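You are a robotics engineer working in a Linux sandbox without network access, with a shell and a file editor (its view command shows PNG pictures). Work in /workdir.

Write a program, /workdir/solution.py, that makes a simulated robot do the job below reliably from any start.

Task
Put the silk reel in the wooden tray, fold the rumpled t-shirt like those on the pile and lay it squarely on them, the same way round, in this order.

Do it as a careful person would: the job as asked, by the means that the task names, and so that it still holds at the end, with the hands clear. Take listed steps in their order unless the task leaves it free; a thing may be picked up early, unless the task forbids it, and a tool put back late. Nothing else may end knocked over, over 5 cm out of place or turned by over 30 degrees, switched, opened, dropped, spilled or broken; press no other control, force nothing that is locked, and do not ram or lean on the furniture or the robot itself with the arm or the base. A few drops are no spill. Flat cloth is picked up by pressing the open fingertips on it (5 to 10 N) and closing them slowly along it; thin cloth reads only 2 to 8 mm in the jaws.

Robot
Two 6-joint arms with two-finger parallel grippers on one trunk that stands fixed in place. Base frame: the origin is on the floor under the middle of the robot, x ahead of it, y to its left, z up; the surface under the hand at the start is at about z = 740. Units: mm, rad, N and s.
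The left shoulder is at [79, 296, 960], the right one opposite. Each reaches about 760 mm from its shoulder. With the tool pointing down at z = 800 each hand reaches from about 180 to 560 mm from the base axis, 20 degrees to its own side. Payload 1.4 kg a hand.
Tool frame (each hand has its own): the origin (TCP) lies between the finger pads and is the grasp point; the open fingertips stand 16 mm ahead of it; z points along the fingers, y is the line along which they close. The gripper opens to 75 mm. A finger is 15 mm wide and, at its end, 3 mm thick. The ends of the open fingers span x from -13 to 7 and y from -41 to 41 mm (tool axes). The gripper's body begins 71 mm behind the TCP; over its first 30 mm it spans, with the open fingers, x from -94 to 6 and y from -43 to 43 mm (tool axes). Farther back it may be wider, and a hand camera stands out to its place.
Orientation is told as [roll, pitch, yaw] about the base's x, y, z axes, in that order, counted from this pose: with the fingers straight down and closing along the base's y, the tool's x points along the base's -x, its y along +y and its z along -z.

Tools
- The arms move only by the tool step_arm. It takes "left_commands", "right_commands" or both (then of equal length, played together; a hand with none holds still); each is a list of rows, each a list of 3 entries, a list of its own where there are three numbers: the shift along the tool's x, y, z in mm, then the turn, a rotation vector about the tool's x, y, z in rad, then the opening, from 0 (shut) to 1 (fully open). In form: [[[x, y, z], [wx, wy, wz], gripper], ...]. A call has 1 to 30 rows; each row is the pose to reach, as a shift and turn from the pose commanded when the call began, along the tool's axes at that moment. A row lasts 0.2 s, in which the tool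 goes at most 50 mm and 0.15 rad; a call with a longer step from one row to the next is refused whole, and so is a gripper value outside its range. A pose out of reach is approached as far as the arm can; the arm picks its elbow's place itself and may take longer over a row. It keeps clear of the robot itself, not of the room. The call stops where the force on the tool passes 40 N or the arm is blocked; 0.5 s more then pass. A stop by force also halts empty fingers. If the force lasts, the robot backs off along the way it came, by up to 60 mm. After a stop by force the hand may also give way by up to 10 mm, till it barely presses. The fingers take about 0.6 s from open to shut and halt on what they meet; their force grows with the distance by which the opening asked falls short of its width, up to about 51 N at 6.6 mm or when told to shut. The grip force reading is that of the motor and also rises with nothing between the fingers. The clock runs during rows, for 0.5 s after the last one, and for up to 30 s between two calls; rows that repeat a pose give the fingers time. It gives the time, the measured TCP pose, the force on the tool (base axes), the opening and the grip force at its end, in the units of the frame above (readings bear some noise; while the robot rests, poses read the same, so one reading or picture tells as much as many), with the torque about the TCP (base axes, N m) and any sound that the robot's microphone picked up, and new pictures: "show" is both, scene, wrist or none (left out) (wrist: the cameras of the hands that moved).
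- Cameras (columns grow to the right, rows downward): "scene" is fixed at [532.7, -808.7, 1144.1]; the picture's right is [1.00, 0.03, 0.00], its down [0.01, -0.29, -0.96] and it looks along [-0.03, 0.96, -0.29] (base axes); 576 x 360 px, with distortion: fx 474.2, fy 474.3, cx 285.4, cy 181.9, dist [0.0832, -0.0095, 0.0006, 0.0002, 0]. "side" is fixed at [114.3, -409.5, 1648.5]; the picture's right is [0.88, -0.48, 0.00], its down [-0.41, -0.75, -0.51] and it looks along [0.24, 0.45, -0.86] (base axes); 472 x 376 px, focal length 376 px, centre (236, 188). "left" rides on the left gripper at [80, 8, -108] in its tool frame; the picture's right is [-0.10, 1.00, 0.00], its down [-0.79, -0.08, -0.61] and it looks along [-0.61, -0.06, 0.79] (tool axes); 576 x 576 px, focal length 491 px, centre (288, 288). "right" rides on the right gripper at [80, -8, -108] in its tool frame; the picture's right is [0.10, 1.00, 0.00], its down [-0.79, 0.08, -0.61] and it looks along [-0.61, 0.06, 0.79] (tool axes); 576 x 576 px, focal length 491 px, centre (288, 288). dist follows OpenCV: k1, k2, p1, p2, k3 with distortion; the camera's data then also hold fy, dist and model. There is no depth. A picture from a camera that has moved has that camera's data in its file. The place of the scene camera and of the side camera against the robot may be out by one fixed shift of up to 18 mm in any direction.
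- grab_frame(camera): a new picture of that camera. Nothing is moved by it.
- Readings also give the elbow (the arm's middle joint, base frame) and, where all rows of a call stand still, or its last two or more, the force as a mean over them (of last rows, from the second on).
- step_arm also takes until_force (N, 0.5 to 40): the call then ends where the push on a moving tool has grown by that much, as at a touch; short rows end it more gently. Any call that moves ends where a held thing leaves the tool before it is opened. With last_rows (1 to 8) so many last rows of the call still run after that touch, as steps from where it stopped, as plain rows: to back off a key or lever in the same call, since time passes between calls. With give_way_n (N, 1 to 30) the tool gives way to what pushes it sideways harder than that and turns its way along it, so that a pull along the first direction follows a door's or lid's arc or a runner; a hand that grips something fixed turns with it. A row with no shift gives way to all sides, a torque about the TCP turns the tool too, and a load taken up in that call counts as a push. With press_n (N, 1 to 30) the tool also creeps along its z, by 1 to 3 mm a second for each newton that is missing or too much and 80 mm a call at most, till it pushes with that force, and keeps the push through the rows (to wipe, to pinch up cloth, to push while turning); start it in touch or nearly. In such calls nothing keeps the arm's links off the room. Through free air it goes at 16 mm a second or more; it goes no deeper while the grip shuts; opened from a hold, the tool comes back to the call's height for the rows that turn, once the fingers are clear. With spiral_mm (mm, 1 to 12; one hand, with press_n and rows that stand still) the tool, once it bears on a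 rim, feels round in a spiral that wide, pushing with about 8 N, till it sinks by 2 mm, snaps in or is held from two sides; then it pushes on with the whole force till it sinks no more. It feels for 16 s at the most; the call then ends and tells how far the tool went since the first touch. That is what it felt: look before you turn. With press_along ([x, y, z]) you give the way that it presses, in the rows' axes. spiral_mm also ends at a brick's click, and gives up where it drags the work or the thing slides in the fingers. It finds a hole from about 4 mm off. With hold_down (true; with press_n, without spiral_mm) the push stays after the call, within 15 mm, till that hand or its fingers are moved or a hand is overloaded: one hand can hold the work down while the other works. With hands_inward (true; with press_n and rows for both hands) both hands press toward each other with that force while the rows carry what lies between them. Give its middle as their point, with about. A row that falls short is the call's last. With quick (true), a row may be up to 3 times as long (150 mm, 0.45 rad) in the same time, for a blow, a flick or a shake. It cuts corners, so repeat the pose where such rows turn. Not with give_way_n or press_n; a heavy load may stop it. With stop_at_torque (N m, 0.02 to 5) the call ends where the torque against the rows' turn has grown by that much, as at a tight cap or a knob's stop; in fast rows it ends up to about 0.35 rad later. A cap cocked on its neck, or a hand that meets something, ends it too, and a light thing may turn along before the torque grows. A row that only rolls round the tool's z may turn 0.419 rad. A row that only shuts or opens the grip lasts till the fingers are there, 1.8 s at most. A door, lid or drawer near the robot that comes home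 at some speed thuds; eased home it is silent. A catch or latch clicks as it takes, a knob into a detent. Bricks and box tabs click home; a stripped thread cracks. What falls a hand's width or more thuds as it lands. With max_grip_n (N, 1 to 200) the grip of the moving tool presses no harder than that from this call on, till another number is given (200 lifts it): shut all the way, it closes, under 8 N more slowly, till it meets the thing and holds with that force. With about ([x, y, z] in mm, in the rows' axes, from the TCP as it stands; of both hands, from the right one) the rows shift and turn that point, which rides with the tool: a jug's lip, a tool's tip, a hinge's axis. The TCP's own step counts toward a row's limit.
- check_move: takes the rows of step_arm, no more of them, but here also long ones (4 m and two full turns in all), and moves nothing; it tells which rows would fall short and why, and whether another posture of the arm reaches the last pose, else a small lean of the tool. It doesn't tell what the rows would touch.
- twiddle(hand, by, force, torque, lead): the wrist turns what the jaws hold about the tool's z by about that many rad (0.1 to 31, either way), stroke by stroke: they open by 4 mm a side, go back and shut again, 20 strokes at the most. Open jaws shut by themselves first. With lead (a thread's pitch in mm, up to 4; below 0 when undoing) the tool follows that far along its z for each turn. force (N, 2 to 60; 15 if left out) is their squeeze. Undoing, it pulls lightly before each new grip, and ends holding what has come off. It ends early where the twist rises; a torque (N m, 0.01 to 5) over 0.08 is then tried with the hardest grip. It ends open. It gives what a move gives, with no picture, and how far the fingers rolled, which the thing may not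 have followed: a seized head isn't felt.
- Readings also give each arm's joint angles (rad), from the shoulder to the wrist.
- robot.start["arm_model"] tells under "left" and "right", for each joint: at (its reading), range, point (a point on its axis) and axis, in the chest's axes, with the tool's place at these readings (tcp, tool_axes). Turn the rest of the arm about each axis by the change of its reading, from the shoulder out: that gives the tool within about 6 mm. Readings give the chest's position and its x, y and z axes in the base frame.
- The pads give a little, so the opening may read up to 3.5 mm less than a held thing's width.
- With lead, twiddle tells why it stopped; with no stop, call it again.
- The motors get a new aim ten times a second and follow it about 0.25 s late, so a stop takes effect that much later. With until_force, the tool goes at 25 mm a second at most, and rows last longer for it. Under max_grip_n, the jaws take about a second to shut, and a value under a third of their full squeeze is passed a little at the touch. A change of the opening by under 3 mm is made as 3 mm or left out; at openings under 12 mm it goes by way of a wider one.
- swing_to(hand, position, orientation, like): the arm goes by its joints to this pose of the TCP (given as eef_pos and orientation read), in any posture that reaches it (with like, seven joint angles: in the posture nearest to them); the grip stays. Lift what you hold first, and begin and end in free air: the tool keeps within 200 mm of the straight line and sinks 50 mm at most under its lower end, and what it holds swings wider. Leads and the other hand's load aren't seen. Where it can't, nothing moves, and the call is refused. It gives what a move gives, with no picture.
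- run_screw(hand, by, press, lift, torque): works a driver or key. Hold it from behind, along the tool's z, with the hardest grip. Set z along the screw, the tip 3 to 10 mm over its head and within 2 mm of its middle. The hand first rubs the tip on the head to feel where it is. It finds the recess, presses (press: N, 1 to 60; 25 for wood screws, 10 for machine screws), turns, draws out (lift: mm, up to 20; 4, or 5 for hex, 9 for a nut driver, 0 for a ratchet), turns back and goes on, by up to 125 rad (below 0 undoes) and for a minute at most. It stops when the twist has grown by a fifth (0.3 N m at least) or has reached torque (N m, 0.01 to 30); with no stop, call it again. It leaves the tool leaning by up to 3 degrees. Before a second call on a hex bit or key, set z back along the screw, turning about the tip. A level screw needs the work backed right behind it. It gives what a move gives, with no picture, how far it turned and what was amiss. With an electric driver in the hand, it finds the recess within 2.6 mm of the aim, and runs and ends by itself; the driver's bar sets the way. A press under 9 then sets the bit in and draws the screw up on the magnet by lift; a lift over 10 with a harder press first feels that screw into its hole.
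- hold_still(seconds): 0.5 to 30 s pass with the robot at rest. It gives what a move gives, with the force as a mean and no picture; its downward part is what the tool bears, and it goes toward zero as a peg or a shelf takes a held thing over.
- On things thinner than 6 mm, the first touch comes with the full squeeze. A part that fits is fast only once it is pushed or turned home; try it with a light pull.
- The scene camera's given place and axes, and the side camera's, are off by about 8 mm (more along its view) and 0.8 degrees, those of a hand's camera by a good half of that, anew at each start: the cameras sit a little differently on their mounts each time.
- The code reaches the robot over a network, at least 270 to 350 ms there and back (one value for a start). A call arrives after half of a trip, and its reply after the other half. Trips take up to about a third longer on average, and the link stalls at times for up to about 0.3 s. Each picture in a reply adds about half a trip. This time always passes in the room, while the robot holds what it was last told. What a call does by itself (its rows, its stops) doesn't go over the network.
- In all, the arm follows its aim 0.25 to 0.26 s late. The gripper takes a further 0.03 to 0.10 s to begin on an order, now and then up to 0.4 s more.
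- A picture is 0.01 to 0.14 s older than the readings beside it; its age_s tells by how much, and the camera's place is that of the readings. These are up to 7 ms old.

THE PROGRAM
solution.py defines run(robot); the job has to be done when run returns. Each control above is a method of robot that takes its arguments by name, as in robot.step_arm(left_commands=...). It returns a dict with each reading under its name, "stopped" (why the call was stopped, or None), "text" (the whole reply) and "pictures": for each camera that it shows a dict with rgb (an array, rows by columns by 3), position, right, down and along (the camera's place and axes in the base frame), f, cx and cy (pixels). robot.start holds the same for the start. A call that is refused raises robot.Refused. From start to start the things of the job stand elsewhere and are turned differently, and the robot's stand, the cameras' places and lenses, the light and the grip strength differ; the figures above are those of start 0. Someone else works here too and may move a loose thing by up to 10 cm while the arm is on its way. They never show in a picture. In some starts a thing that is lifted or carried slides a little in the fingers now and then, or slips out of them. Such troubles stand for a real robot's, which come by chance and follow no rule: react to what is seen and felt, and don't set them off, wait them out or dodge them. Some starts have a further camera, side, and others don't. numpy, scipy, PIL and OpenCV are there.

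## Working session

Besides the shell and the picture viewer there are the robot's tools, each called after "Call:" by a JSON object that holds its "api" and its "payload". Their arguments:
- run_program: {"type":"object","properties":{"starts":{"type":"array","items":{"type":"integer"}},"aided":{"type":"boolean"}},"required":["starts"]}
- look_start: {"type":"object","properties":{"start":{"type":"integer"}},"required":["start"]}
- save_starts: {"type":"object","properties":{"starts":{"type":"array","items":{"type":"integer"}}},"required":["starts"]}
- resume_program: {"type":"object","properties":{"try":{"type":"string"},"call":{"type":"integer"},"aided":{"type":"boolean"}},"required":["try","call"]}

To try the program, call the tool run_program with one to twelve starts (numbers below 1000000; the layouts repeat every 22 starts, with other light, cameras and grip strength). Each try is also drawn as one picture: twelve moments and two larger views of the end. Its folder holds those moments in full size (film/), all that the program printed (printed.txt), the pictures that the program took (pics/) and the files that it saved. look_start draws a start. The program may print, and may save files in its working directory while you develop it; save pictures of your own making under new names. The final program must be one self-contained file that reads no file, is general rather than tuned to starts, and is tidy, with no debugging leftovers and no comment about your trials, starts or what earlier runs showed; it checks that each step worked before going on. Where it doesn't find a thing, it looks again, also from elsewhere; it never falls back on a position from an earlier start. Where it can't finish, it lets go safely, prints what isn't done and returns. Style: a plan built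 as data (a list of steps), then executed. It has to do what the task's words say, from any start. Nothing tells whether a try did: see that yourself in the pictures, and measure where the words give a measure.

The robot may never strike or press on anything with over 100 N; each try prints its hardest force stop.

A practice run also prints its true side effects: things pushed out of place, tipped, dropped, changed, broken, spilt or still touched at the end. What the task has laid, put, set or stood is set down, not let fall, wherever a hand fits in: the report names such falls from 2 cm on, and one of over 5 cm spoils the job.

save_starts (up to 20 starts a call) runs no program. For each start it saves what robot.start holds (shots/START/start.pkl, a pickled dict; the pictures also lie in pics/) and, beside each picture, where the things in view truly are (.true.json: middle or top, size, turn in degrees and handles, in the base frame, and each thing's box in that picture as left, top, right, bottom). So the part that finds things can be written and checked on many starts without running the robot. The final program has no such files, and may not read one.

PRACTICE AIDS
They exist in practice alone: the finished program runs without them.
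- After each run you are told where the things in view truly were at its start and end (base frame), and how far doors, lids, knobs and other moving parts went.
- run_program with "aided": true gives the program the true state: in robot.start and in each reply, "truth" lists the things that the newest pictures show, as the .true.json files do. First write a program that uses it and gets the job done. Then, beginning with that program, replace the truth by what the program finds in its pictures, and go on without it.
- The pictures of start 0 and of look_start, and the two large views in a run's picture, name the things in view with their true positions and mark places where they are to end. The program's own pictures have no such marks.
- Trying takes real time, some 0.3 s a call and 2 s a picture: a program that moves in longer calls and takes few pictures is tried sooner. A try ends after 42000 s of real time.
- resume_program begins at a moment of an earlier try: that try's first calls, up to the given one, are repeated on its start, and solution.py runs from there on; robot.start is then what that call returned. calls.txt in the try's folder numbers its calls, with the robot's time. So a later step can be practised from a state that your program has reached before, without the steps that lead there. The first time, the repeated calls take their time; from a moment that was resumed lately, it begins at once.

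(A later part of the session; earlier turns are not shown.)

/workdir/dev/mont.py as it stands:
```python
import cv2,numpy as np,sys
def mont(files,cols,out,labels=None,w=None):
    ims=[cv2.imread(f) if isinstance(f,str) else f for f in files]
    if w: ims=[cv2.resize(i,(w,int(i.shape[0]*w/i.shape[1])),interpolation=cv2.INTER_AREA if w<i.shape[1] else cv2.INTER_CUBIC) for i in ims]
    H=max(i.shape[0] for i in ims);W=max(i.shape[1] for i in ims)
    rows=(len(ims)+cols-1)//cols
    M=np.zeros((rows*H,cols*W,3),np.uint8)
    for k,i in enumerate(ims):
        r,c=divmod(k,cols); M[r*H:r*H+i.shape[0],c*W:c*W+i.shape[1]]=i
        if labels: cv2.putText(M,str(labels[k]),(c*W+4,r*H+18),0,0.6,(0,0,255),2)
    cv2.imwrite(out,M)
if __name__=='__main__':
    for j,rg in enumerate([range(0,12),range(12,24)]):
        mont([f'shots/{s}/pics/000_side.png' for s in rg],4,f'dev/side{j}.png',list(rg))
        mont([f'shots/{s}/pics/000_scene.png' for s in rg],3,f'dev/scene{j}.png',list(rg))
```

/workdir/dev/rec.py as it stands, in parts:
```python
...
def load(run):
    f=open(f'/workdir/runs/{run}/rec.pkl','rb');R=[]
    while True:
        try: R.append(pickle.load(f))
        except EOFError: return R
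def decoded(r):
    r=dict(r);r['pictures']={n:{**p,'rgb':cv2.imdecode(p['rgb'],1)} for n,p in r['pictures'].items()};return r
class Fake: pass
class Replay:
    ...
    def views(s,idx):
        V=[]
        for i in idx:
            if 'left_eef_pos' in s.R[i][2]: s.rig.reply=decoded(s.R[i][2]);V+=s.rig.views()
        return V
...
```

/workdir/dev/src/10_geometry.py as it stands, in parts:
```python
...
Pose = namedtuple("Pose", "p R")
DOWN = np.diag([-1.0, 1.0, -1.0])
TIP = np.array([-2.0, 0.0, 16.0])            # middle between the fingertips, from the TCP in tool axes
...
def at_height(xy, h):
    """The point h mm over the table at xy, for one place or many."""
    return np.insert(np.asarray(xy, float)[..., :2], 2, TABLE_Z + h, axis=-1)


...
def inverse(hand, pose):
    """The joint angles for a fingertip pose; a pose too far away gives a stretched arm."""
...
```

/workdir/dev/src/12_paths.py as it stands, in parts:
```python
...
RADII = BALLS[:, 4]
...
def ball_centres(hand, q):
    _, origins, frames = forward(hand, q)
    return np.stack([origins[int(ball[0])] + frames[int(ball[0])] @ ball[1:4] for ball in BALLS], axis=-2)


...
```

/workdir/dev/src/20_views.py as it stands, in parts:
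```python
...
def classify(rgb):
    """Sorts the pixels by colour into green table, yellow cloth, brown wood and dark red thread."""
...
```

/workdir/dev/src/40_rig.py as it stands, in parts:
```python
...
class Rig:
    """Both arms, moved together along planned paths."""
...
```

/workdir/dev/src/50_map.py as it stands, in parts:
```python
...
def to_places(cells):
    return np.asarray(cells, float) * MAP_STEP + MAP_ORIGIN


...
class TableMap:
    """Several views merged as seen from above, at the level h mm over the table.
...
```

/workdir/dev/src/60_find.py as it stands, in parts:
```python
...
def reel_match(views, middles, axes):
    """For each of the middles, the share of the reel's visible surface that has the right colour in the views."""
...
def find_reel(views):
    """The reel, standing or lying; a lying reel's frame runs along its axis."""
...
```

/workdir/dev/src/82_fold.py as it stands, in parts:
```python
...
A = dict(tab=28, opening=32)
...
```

View /workdir/dev/t.png

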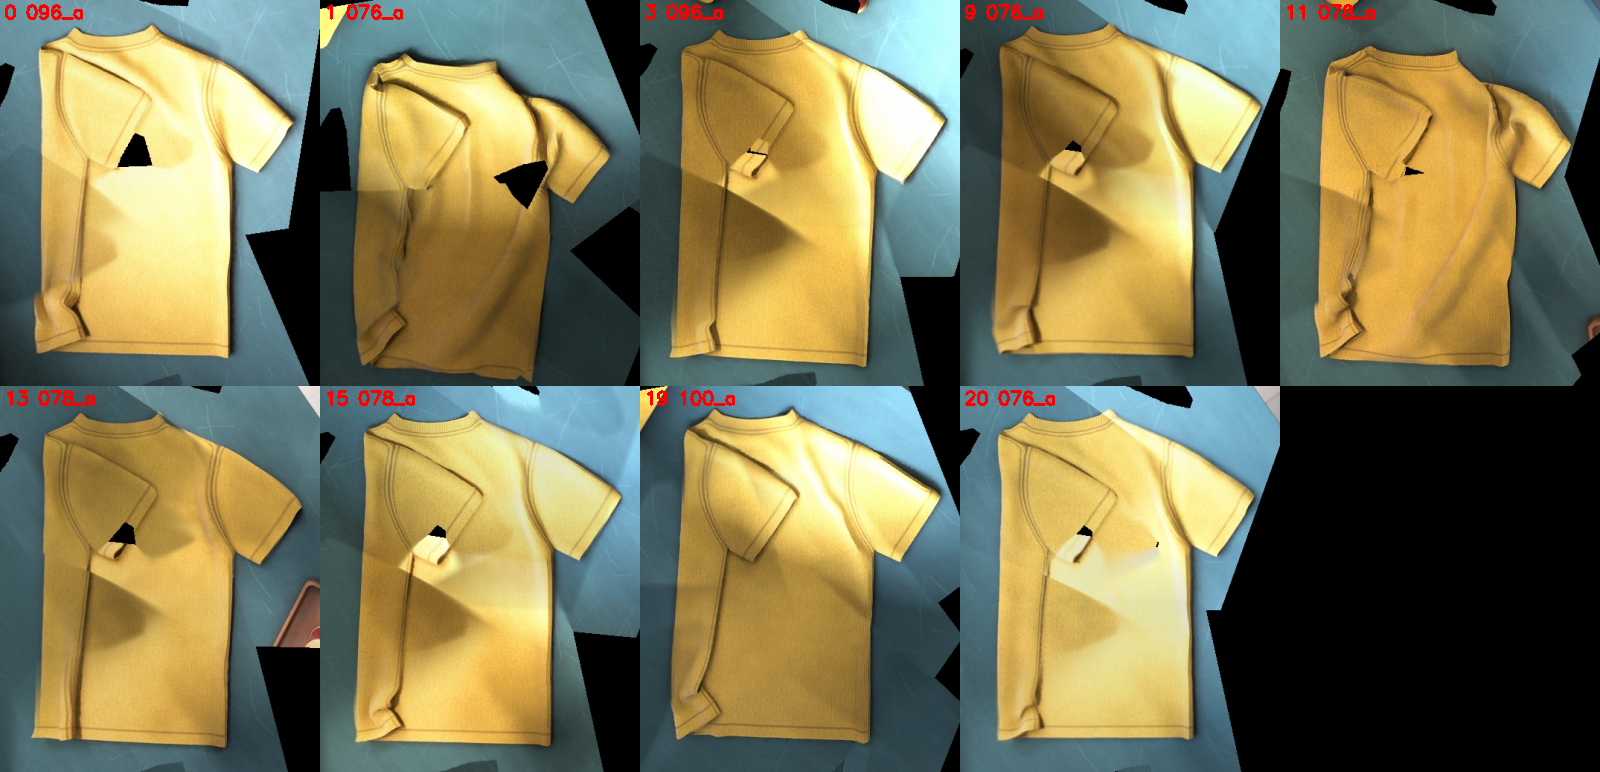

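```bash
cd /workdir/dev; python3 - <<'E'
from rec import *
R=load('019_start17')
for i in (57,60,62):
    n,k,r=R[i]
    if 'left_joint angles' in r:
        f=Fake();f.start=decoded(r);rig=Rig(f);q=rig.arms['left'].q;print(i,n,np.degrees(q).round(),r['left_elbow']);print(ball_centres('left',q)[[0,3,4,8,9,10,11,12,14,16]].round().astype(int).tolist())
st=pickle.load(open('/workdir/shots/0/start.pkl','rb'));c=st['pictures']['side']
for px in ((75,272),(60,270),(88,275)):
    d=(px[0]-c['cx'])*np.array(c['right'])+(px[1]-c['cy'])*np.array(c['down'])+c['f']*np.array(c['along']);print(np.array(c['position'])+d*(872-c['position'][2])/d[2])
R5=Replay('019_start5');idx=[i for i,r in enumerate(R5.R) if 'left' in r[2].get('pictures',{}) and 20<r[2]['left_gripper_width']<40]
ims=[cv2.resize(R5.views([i])[0].rgb[...,::-1],(400,400)) for i in idx[:2]]
import glob;f=sorted(glob.glob('/workdir/runs/019_start17/film/*'));print(f[-3:]);im=cv2.imread(f[-1]);ims.append(cv2.resize(im,(int(im.shape[1]*400/im.shape[0]),400)))
cv2.imwrite('t.png',np.hstack(ims))
E
grep CHECK ../runs/019_start2/log.txt; sed -n 70,78p ../runs/019_start2/calls.txt | cut -c1-200
```

```text
60 step_arm [46.  6. 95. 83.  1.  7.] [94.0, 335.0, 1222.0]
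[[235, 477, 1017], [246, 569, 1061], [323, 511, 1058], [190, 412, 1124], [305, 550, 1156], [341, 587, 1152], [270, 515, 1234], [240, 483, 1242], [178, 420, 1260], [116, 357, 1277]]
62 step_arm [45.  8. 91. 90.  1.  7.] [99.1, 338.8, 1222.0]
[[228, 467, 1030], [243, 561, 1068], [318, 502, 1064], [188, 410, 1144], [306, 548, 1160], [342, 584, 1152], [276, 518, 1242], [245, 486, 1249], [182, 423, 1263], [120, 360, 1278]]
[-64.15 -20.89 872.  ]
[-91.01  -1.34 872.  ]
[-41.82 -40.43 872.  ]
['/workdir/runs/019_start17/film/09_82s.png', '/workdir/runs/019_start17/film/10_90s.png', '/workdir/runs/019_start17/film/11_99s.png']
75 CHECK left hand would fall short: row 16, 17 (row 16: the arm would meet the robot's body; short by 7.0 mm and 0.07 rad; another posture of the arm reaches the last pose)
70 108.5 s step_arm
71 109.2 s check_move
72 111.2 s step_arm
73 112.0 s check_move
74 115.5 s step_arm
75 119.7 s check_move
76 120.2 s check_move
77 126.0 s step_arm
```

View /workdir/dev/t.png

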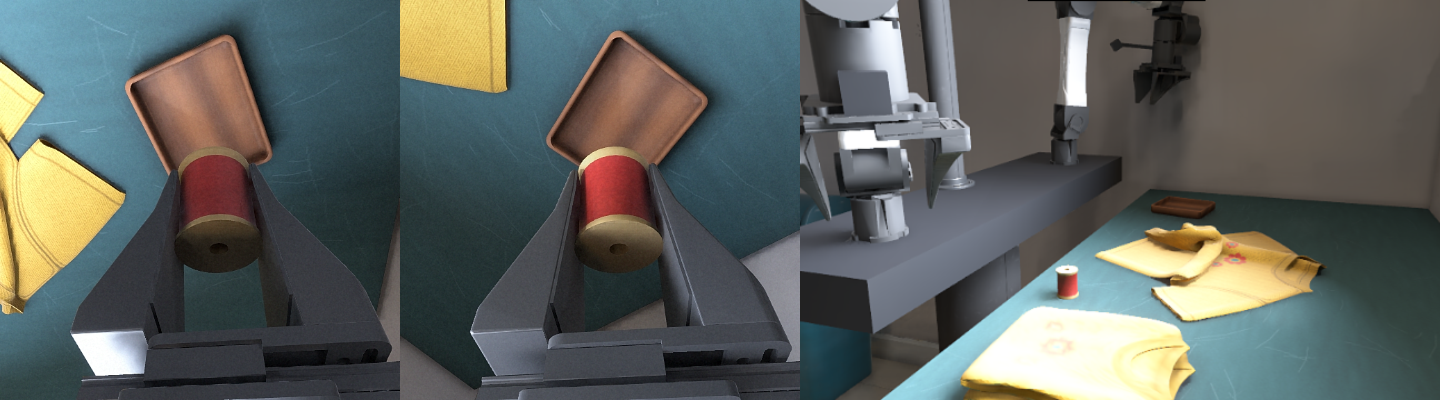

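```bash
cd /workdir/dev; cat room.py; python3 - <<'E'
from rec import *
import json;T=json.load(open('layouts.json'));ims=[]
for s in (0,1,2,3,9,13,15,17,19,20):
    run='019_start%d'%s;R=Replay(run);idx=[i for i,r in enumerate(R.R) if 'left' in r[2].get('pictures',{})]
    V=[v for v in R.views(idx) if v.arm.hand=='left'];m=TableMap(V)
    ys=[to_places([0,np.flatnonzero(m.table[:,c])[-1]])[1] for c in (100,150,200)];yw=[to_places([0,np.flatnonzero(m.seen[:,c])[-1]])[1] for c in (100,150,200)]
    most=max((ball_centres('left',inverse('left',Pose(np.array(r[2]['left_eef_pos'])+A@TIP,A)))[:,1]+RADII).max() for r in R.R if 'left_eef_pos' in r[2] for A in [Rotation.from_euler('xyz',r[2]['left_orientation']).as_matrix()@DOWN])
    print(s,'pile',T[str(s)]['folded']['centre'][1],'tray',T[str(s)]['wooden']['centre'][1],'table',np.array(ys),'seen',np.array(yw),'arm %.0f'%most)
R=Replay('019_start17');idx=[i for i,r in enumerate(R.R) if 'right' in r[2].get('pictures',{})];print(idx)
for a in range(8,16,1):
    V=[v for v in R.views(idx[a:a+2]) if v.arm.hand=='right'];s=find_reel(V);print(idx[a],s and (s.frame.origin,s.sure,s.lying), s and reel_match(V,at_height(s.frame.origin[None],21),np.eye(3)))
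cv2.imwrite('t.png',np.hstack([cv2.resize(R.views([i])[1].rgb[...,::-1],(400,400)) for i in idx[10:14]]))
E
```

```text
from vis import *
ims=[]
for s,c in ((13,'scene'),(21,'scene'),(1,'side'),(13,'side')):
    st=pickle.load(open(f'/workdir/shots/{s}/start.pkl','rb'))
    im,f=top(st['pictures'][c],740,0,1100,-700,1000,s=2)
    for x in range(0,1100,100): cv2.line(im,f((x,1000)),f((x,-700)),(255,255,255),1);cv2.putText(im,str(x),f((x,990)),0,.4,(0,0,255))
    for y in range(-700,1000,100): cv2.line(im,f((0,y)),f((1100,y)),(255,255,255),1);cv2.putText(im,str(y),f((10,y)),0,.4,(0,0,255))
    ims.append(im)
mont(ims,2,'t.png')
0 pile -267.0 tray 405.0 table [664. 690. 678.] seen [664. 748. 758.] arm 561
1 pile -217.0 tray 479.0 table [754. 752. 758.] seen [758. 758. 758.] arm 661
2 pile -267.0 tray 512.0 table [676. 678. 670.] seen [724. 722. 758.] arm 646
3 pile -367.0 tray 352.0 table [596. 596. 592.] seen [652. 740. 758.] arm 528
9 pile -417.0 tray 280.0 table [540. 542. 540.] seen [648. 732. 658.] arm 530
13 pile -467.0 tray 220.0 table [492. 492. 492.] seen [600. 672. 744.] arm 516
15 pile -367.0 tray 271.0 table [594. 594. 594.] seen [652. 734. 758.] arm 531
17 pile -367.0 tray 375.0 table [580. 578. 574.] seen [654. 750. 758.] arm 629
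19 pile -217.0 tray 534.0 table [738. 736. 734.] seen [758. 752. 758.] arm 665
20 pile -417.0 tray 214.0 table [542. 542. 540.] seen [640. 722. 646.] arm 533
[0, 4, 6, 8, 10, 12, 14, 16, 18, 20, 22, 29, 38, 40, 42, 44, 46, 48, 50, 52, 54, 56, 58, 60, 62]
18 (array([ 580.88, -313.75]), np.True_, False) [0.97]
20 (array([ 581.23, -312.54]), np.True_, False) [0.96]
22 (array([ 580.82, -311.01]), np.True_, False) [0.95]
29 (array([319.53, -42.28]), np.True_, False) [0.92]
38 None None
40 (array([ 277.37, -168.44]), np.True_, False) [0.9]
42 (array([ 273.87, -166.3 ]), np.False_, True) [0.5]
44 None None
```

View /workdir/dev/t.png

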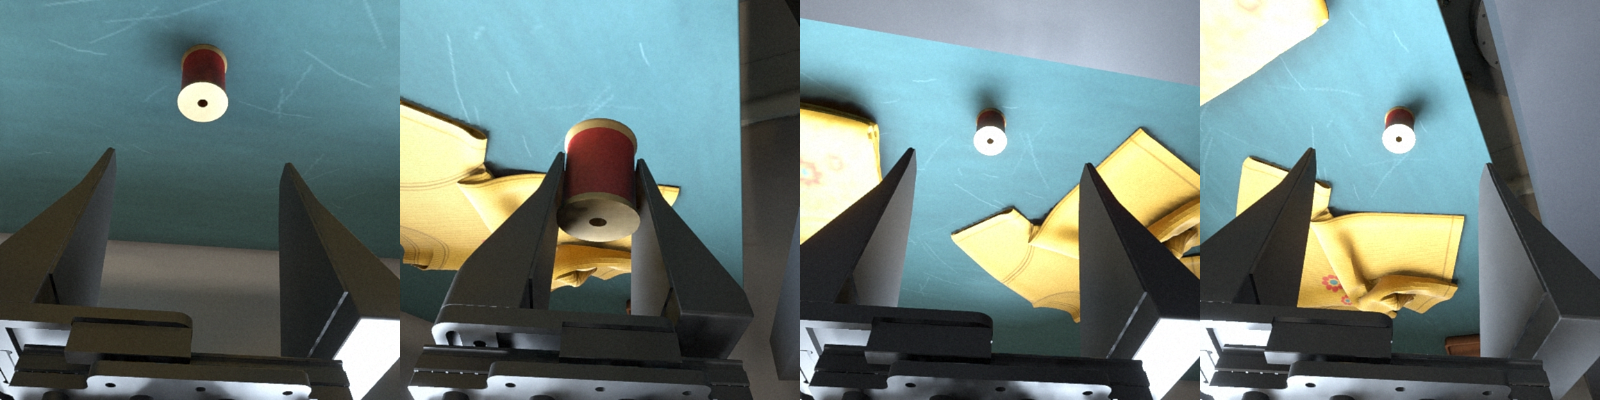

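```bash
cd /workdir/dev; python3 - <<'E'
from rec import *
ims=[]
for f in sorted(glob.glob('/workdir/runs/019_start2/p_*'))+sorted(glob.glob('/workdir/runs/019_start11/p_*C*'))+sorted(glob.glob('/workdir/runs/019_start20/p_*D*')):
    im=cv2.imread(f);c=classify(im[...,::-1]);m=np.zeros_like(im);m[c.table]=(60,90,0);m[c.cloth]=(0,220,220);ims.append(cv2.resize(np.vstack([im,m]),(230,460)));print(f)
cv2.imwrite('t.png',np.hstack(ims))
E
```

```text
/workdir/runs/019_start2/p_077_Al.jpg
/workdir/runs/019_start11/p_099_Cl.jpg
/workdir/runs/019_start20/p_137_Dl.jpg
/workdir/runs/019_start20/p_137_Dr.jpg
/workdir/runs/019_start20/p_150_Dl.jpg
/workdir/runs/019_start20/p_163_Dl.jpg
```

```bash
cd /workdir/dev && ls -la src && wc -l src/*.py && cat src/00_head.py src/10_geometry.py src/12_paths.py
```

```text
total 100
drwxr-xr-x 2 agent agent  4096 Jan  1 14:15 .
drwxr-xr-x 4 agent agent  4096 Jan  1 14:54 ..
-rw-r--r-- 1 agent agent   662 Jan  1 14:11 00_head.py
-rw-r--r-- 1 agent agent  4665 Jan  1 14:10 10_geometry.py
-rw-r--r-- 1 agent agent  8054 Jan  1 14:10 12_paths.py
-rw-r--r-- 1 agent agent  4297 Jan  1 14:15 20_views.py
-rw-r--r-- 1 agent agent  7189 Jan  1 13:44 30_calib.py
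-rw-r--r-- 1 agent agent  7793 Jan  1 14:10 40_rig.py
-rw-r--r-- 1 agent agent  4331 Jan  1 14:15 50_map.py
-rw-r--r-- 1 agent agent  6122 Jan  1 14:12 60_find.py
-rw-r--r-- 1 agent agent  4175 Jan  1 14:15 70_reel.py
-rw-r--r-- 1 agent agent  4878 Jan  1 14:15 80_cloth.py
-rw-r--r-- 1 agent agent 10386 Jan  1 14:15 82_fold.py
-rw-r--r-- 1 agent agent   684 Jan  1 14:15 90_plan.py
   26 src/00_head.py
  129 src/10_geometry.py
  155 src/12_paths.py
   82 src/20_views.py
  134 src/30_calib.py
  155 src/40_rig.py
  104 src/50_map.py
  124 src/60_find.py
   80 src/70_reel.py
  106 src/80_cloth.py
  191 src/82_fold.py
   23 src/90_plan.py
 1309 total
"""Put the silk reel in the tray, fold the t-shirt and lay it on the pile."""
from collections import namedtuple

import cv2
import numpy as np
from scipy.linalg import block_diag
from scipy.ndimage import map_coordinates
from scipy.optimize import least_squares
from scipy.spatial.transform import Rotation

cv2.setNumThreads(1)

HANDS = ("left", "right")
SIDE = {"left": 1.0, "right": -1.0}
OTHER = {"left": "right", "right": "left"}
TABLE_Z, TABLE_FRONT = 740.0, 200.0      # the top, and from where on it is in easy reach
OPEN = 75.0


class Trouble(Exception):
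    """A step cannot be finished."""


class Stopped(Trouble):
    """A move was cut short."""


# ---------------------------------------------------------------- geometry and kinematics

Pose = namedtuple("Pose", "p R")
DOWN = np.diag([-1.0, 1.0, -1.0])
TIP = np.array([-2.0, 0.0, 16.0])            # middle between the fingertips, from the TCP in tool axes
WRIST_TO_TIP = TIP + [44.0, 0.0, 166.3]
UPPER_ARM, FOREARM = 264.0, np.hypot(245.0, 60.0)
LINK_OFFSETS = np.array([(0, 0, 0), (20, 0, 0), (0, 0, UPPER_ARM), (245, 0, 60), (0, 0, -74), (0, 0, 0)])
JOINT_AXES = (2, 1, 1, 1, 0, 2)
JOINT_ZEROS = np.array([0, 0, -np.pi / 2, -np.pi / 2, 0, 0])
JOINT_LOW = np.array([-2.55, -1.50, 0.30, -1.55, -1.55, -2.07])
JOINT_HIGH = np.array([2.55, 2.02, 3.02, 1.55, 1.55, 2.07])


def turned(axis, angle):
    """The turn about a base axis (0, 1 or 2), for one angle or an array of them."""
    i, j = (axis + 1) % 3, (axis + 2) % 3
    R = np.zeros(np.shape(angle) + (3, 3))
    R[..., axis, axis] = 1
    R[..., i, i] = R[..., j, j] = np.cos(angle)
    R[..., j, i], R[..., i, j] = np.sin(angle), -np.sin(angle)
    return R


def rotvec(R):
    return Rotation.from_matrix(R).as_rotvec()


def norm(v):
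    return float(np.linalg.norm(v))


def unit(v):
    return np.asarray(v, float) / max(norm(v), 1e-9)


def wrap(a):
    return (a + np.pi) % (2 * np.pi) - np.pi


def heading(v):
    return np.arctan2(np.asarray(v)[..., 1], np.asarray(v)[..., 0])


def direction(a):
    return np.array([np.cos(a), np.sin(a)])


def resampled(track, times, new_times):
    return np.column_stack([np.interp(new_times, times, column) for column in np.transpose(track)])


def at_height(xy, h):
    """The point h mm over the table at xy, for one place or many."""
    return np.insert(np.asarray(xy, float)[..., :2], 2, TABLE_Z + h, axis=-1)


def shoulder(hand):
    return np.array([60.0, 300.0 * SIDE[hand], 960.0])


def azimuth(hand, p):
    return heading(np.asarray(p)[:2] - shoulder(hand)[:2])


def reach(hand, p):
    return norm(np.asarray(p)[:2] - shoulder(hand)[:2])


def attitude(yaw, tilt=0.0):
    """Fingers down, the camera facing along yaw, then the fingertips swung out that way by tilt."""
    return turned(2, yaw) @ turned(1, -np.asarray(tilt)) @ DOWN


def angles_of(R):
    """The yaw and the tilt of an attitude."""
    yaw = wrap(heading(R[:, 1]) - np.pi / 2)
    return yaw, np.arctan2(R[:2, 2] @ direction(yaw), -R[2, 2])


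def forward(hand, q):
    """The fingertips' pose at joint angles q (one set or many), with each link's origin and axes."""
    p, R = shoulder(hand) + np.zeros(q.shape[:-1] + (3,)), np.eye(3)
    origins, frames = [], []
    for joint, axis in enumerate(JOINT_AXES):
        p = p + R @ LINK_OFFSETS[joint]
        R = R @ turned(axis, q[..., joint] + JOINT_ZEROS[joint])
        origins.append(p)
        frames.append(R)
    return Pose(p + R @ DOWN @ WRIST_TO_TIP, R @ DOWN), origins, frames


def inverse(hand, pose):
    """The joint angles for a fingertip pose; a pose too far away gives a stretched arm."""
    w = pose.p - pose.R @ WRIST_TO_TIP - shoulder(hand)
    swing = heading(w)
    A = turned(2, -swing) @ pose.R
    lean = np.arcsin(np.clip(A[1, 2], -1, 1))
    pitch = np.arctan2(-A[0, 2], -A[2, 2])
    G = turned(0, -lean) @ turned(1, -pitch) @ A @ DOWN
    r, z = np.hypot(w[0], w[1]) - 20 + 74 * np.sin(pitch), w[2] + 74 * np.cos(pitch)
    bend = np.arccos(np.clip((r * r + z * z - UPPER_ARM ** 2 - FOREARM ** 2) / (2 * UPPER_ARM * FOREARM), -1, 1))
    lift = np.arctan2(r, z) - np.arctan2(FOREARM * np.sin(bend), UPPER_ARM + FOREARM * np.cos(bend))
    elbow = bend + np.arctan2(60, 245)
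    return np.array([swing, lift, elbow, pitch + np.pi - lift - elbow, lean, heading(G[:, 0])])


def load_torques(origins, frames, point, weight):
    """The torque (N m) about each joint of a weight (N) that hangs at a point."""
    torques = []
    for origin, frame, axis in zip(origins, frames, JOINT_AXES):
        lever = point - origin
        torques.append(lever[..., 0] * frame[..., 1, axis] - lever[..., 1] * frame[..., 0, axis])
    return 1e-3 * weight * np.stack(torques, axis=-1)


def weight_torques(hand, q):
    """The torque of the arm's own weight about each joint."""
    tool, origins, frames = forward(hand, q)
    parts = ((11.8, (origins[1] + origins[2]) / 2, 1), (9.8, (origins[2] + origins[3]) / 2, 2),
             (13.7, origins[4] + 60 * tool.R[..., 2], 4))
    return sum(load_torques(origins, frames, centre, weight) * (np.arange(6) <= last) for weight, centre, last in parts)


def bent(q, torques, errors):
    """The angles at which the links truly stand when the joints read q."""
    return q + errors[:6] + torques * [0, errors[6], errors[7], errors[8], errors[8], 0]


# ---------------------------------------------------------------- planning the way of both arms
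# A goal is a place for the fingertips with a wished yaw, tilt and roll (the left fingertip higher than the right).
# Its slack tells how much each may be missed: mm across, mm in height, and rad of yaw, tilt and roll.

Goal = namedtuple("Goal", "p yaw tilt slack roll", defaults=(0.0,))
ROAM, LOOK = (60, 12, 2.0, 1.5, 2.0), (8, 8, 0.08, 0.05, 0.2)
CARRY, LEVEL = (0.7, 0.7, 0.5, 0.6, 1.0), (0.5, 0.5, 0.2, 0.3, 0.01)
KNOT_SPACING, JOINT_STEP, WRIST_TURN = 35.0, 0.3, 1.85
PLATFORM_FRONT, PLATFORM_Z, PLATFORM_HALF = 165.0, 845.5, 26.5

# An arm as balls (link, x, y, z, radius): the hand with its camera, the wrist, the forearm and the upper arm.
BALLS = np.array([(5, -36, 0, -146, 24), (5, -39, 42, -91, 14), (5, -39, -42, -91, 14), (5, 41, 48, -98, 20),
                  (5, 41, -48, -98, 20), (5, 0, 0, -51, 32), (5, 0, 0, 0, 34), (5, -64, 0, -53, 10),
                  (5, -122, 0, -44, 18), (4, 55, 0, 0, 38), (4, 106, 0, 0, 42), (3, 0, 0, 0, 44)]
                 + [(2, x, 0, 60, 36) for x in (200, 155, 110, 65, 20)]
                 + [(1, 0, 0, z, 45) for z in (50, 105, 160, 215)] + [(2, 0, 0, 0, 56)], float)
RADII = BALLS[:, 4]
HAND_PART, UPPER_PART = slice(1, 10), slice(17, 21)


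def ball_centres(hand, q):
    _, origins, frames = forward(hand, q)
    return np.stack([origins[int(ball[0])] + frames[int(ball[0])] @ ball[1:4] for ball in BALLS], axis=-2)


def ball_gaps(a, b, radii_a, radii_b):
    """For each ball of a, the gap to the nearest ball of b."""
    squares = (a * a).sum(axis=-1)[..., None] + (b * b).sum(axis=-1)[..., None, :] - 2 * a @ b.swapaxes(-1, -2)
    return (np.sqrt(np.maximum(squares, 1e-6)) - radii_b).min(axis=-1) - radii_a


def crowding(room, wanted, scale):
    return (np.maximum(wanted - room, 0) / scale) ** 2


def shortcomings(arms, q, goals, margin):
    """How badly the joint angles (..., knot, hand, joint) miss the goals or crowd joint ends and obstacles."""
    terms, centres = [], []
    for index, hand in enumerate(HANDS):
        own, goal = q[..., index, :], goals[hand]
        tip = arms[hand].true_pose(own)
        terms += [(tip.p - goal.p) / goal.slack[:, [0, 0, 1]],
                  (wrap(heading(tip.R[..., 1]) - np.pi / 2 - goal.yaw) / goal.slack[:, 2])[..., None],
                  (tip.R[..., 2] - attitude(goal.yaw, goal.tilt)[..., 2]) / goal.slack[:, 3:4],
                  ((tip.R[..., 2, 1] - goal.roll) / goal.slack[:, 4])[..., None],
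                  crowding(np.minimum(own - JOINT_LOW, JOINT_HIGH - own), 0.14 + margin / 300, 0.035),
                  crowding(own[..., 2:3], 0.9, 0.4)]
        centres.append(ball_centres(hand, own))
        near, radii = centres[-1][..., HAND_PART, :], RADII[HAND_PART]
        ahead, beside = near[..., 0] - PLATFORM_FRONT, abs(near[..., 2] - PLATFORM_Z) - PLATFORM_HALF
        to_platform = np.hypot(np.maximum(ahead, 0), np.maximum(beside, 0)) + np.minimum(np.maximum(ahead, beside), 0)
        to_arm = ball_gaps(near, centres[-1][..., UPPER_PART, :], radii, RADII[UPPER_PART])
        terms += [crowding(gap, wanted + margin, scale) for gap, wanted, scale in
                  ((to_platform - radii, 24, 7), (to_arm, 30, 10), (near[..., 2] - radii - TABLE_Z, 40, 10))]
    apart = 40 + margin + 0.4 * np.maximum(*(goals[hand].slack[:, :1] for hand in HANDS))
    return np.concatenate(terms + [crowding(ball_gaps(*centres, RADII, RADII), apart, 10)], axis=-1)


def within_turn(hand, goal):
    """The goal with no more of its yaw than the wrist can give."""
    outward = azimuth(hand, goal.p)
    return goal._replace(yaw=np.clip(goal.yaw, outward - WRIST_TURN, outward + WRIST_TURN))


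def knots_through(arms, stations, way):
    """Goals at short steps from where the hands are through the stations; a hand left out stays."""
    last = {hand: arms[hand].goal for hand in HANDS}
    knots = {hand: [] for hand in HANDS}
    for station in stations:
        ends = {hand: within_turn(hand, station.get(hand, last[hand])) for hand in HANDS}
        count = max(int(norm(ends[hand].p - last[hand].p) / KNOT_SPACING + abs(ends[hand].yaw - last[hand].yaw) / 0.4)
                    for hand in HANDS) + 1
        for hand in HANDS:
            a, b = last[hand], ends[hand]
            for s in np.arange(1, count + 1) / count:
                slack = way if way and s < 1 and hand in station else b.slack
                knots[hand].append(Goal(*(u + (v - u) * s for u, v in zip(a[:3], b[:3])), slack, b.roll))
        last = ends
    return knots


def first_guess(hand, goal):
    """Joint angles for a goal, with the fingers swung outward as far as reach demands."""
    outward = azimuth(hand, goal.p)
    for swing in np.arange(0, 1.6, 0.1):
        R = turned(2, outward) @ turned(1, -swing) @ turned(2, -outward) @ attitude(goal.yaw, goal.tilt)
        q = inverse(hand, Pose(goal.p, R))
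        if q[2] > 0.7 and q[3] < 1.45:
            break
    return np.clip(q, JOINT_LOW + 0.2, JOINT_HIGH - 0.1)


def smooth_path(arms, knots, margin=0.0):
    """The joint angles (knot, hand, joint) that best meet the knots on a smooth way from the present ones."""
    goals = {hand: Goal(*map(np.array, zip(*knots[hand]))) for hand in HANDS}
    q = np.array([[first_guess(hand, goal) for goal in knots[hand]] for hand in HANDS]).swapaxes(0, 1)
    start, count = np.array([[arms[hand].q for hand in HANDS]]), len(q)
    steps = np.kron(np.eye(count) - np.eye(count, k=-1), np.eye(12)) / JOINT_STEP
    stiffness, nudges = steps.T @ steps, 1e-5 * np.eye(13, 12, k=-1).reshape(13, 1, 2, 6)

    def cost(path):
        return np.sum(shortcomings(arms, path, goals, margin) ** 2) + np.sum((steps @ (path - start).ravel()) ** 2)

    best, damping = cost(q), 30.0
    for _ in range(60):
        misses = shortcomings(arms, q + nudges, goals, margin)
        slopes = (misses[1:] - misses[0]).swapaxes(0, 1) / 1e-5
        curvature = block_diag(*(slopes @ slopes.swapaxes(1, 2))) + stiffness
        gradient = (slopes @ misses[0][..., None]).ravel() + stiffness @ (q - start).ravel()
        while damping < 1e8:
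            trial = q - np.linalg.solve(curvature + damping * np.eye(q.size), gradient).reshape(q.shape)
            if cost(trial) < best:
                break
            damping *= 4
        else:
            break
        gain, q, damping = best - cost(trial), trial, damping / 3
        best -= gain
        if gain < 0.002 * count and damping < 100:
            break
    return q


def postures(arms, stations):
    """For each of many stations, the best joint angles of both arms and how badly they meet it."""
    goals = {hand: Goal(*map(np.array, zip(*(station[hand] for station in stations)))) for hand in HANDS}
    q = np.array([[first_guess(hand, station[hand]) for hand in HANDS] for station in stations])
    nudges, damping = 1e-5 * np.eye(13, 12, k=-1).reshape(13, 1, 2, 6), np.full(len(q), 30.0)
    best = np.sum(shortcomings(arms, q, goals, 0) ** 2, axis=1)
    for _ in range(14):
        misses = shortcomings(arms, q + nudges, goals, 0)
        slopes = (misses[1:] - misses[0]).swapaxes(0, 1) / 1e-5
        curvature = slopes @ slopes.swapaxes(1, 2) + damping[:, None, None] * np.eye(12)
        trial = q - np.linalg.solve(curvature, slopes @ misses[0][..., None]).reshape(q.shape)
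        cost = np.sum(shortcomings(arms, trial, goals, 0) ** 2, axis=1)
        better = cost < best
        q[better], best[better] = trial[better], cost[better]
        damping *= np.where(better, 0.4, 8)
    return q, best


def facing(hand, place, closing):
    """The yaw nearest to the arm's own heading at which the jaws close along a heading."""
    outward = azimuth(hand, place)
    return outward + wrap(2 * (closing - np.pi / 2 - outward)) / 2


def shifted(station, shift, slack=None):
    return {hand: goal._replace(p=goal.p + shift, slack=slack or goal.slack) for hand, goal in station.items()}


def lifted(station, h, slack=None):
    return shifted(station, [0, 0, h], slack)
```

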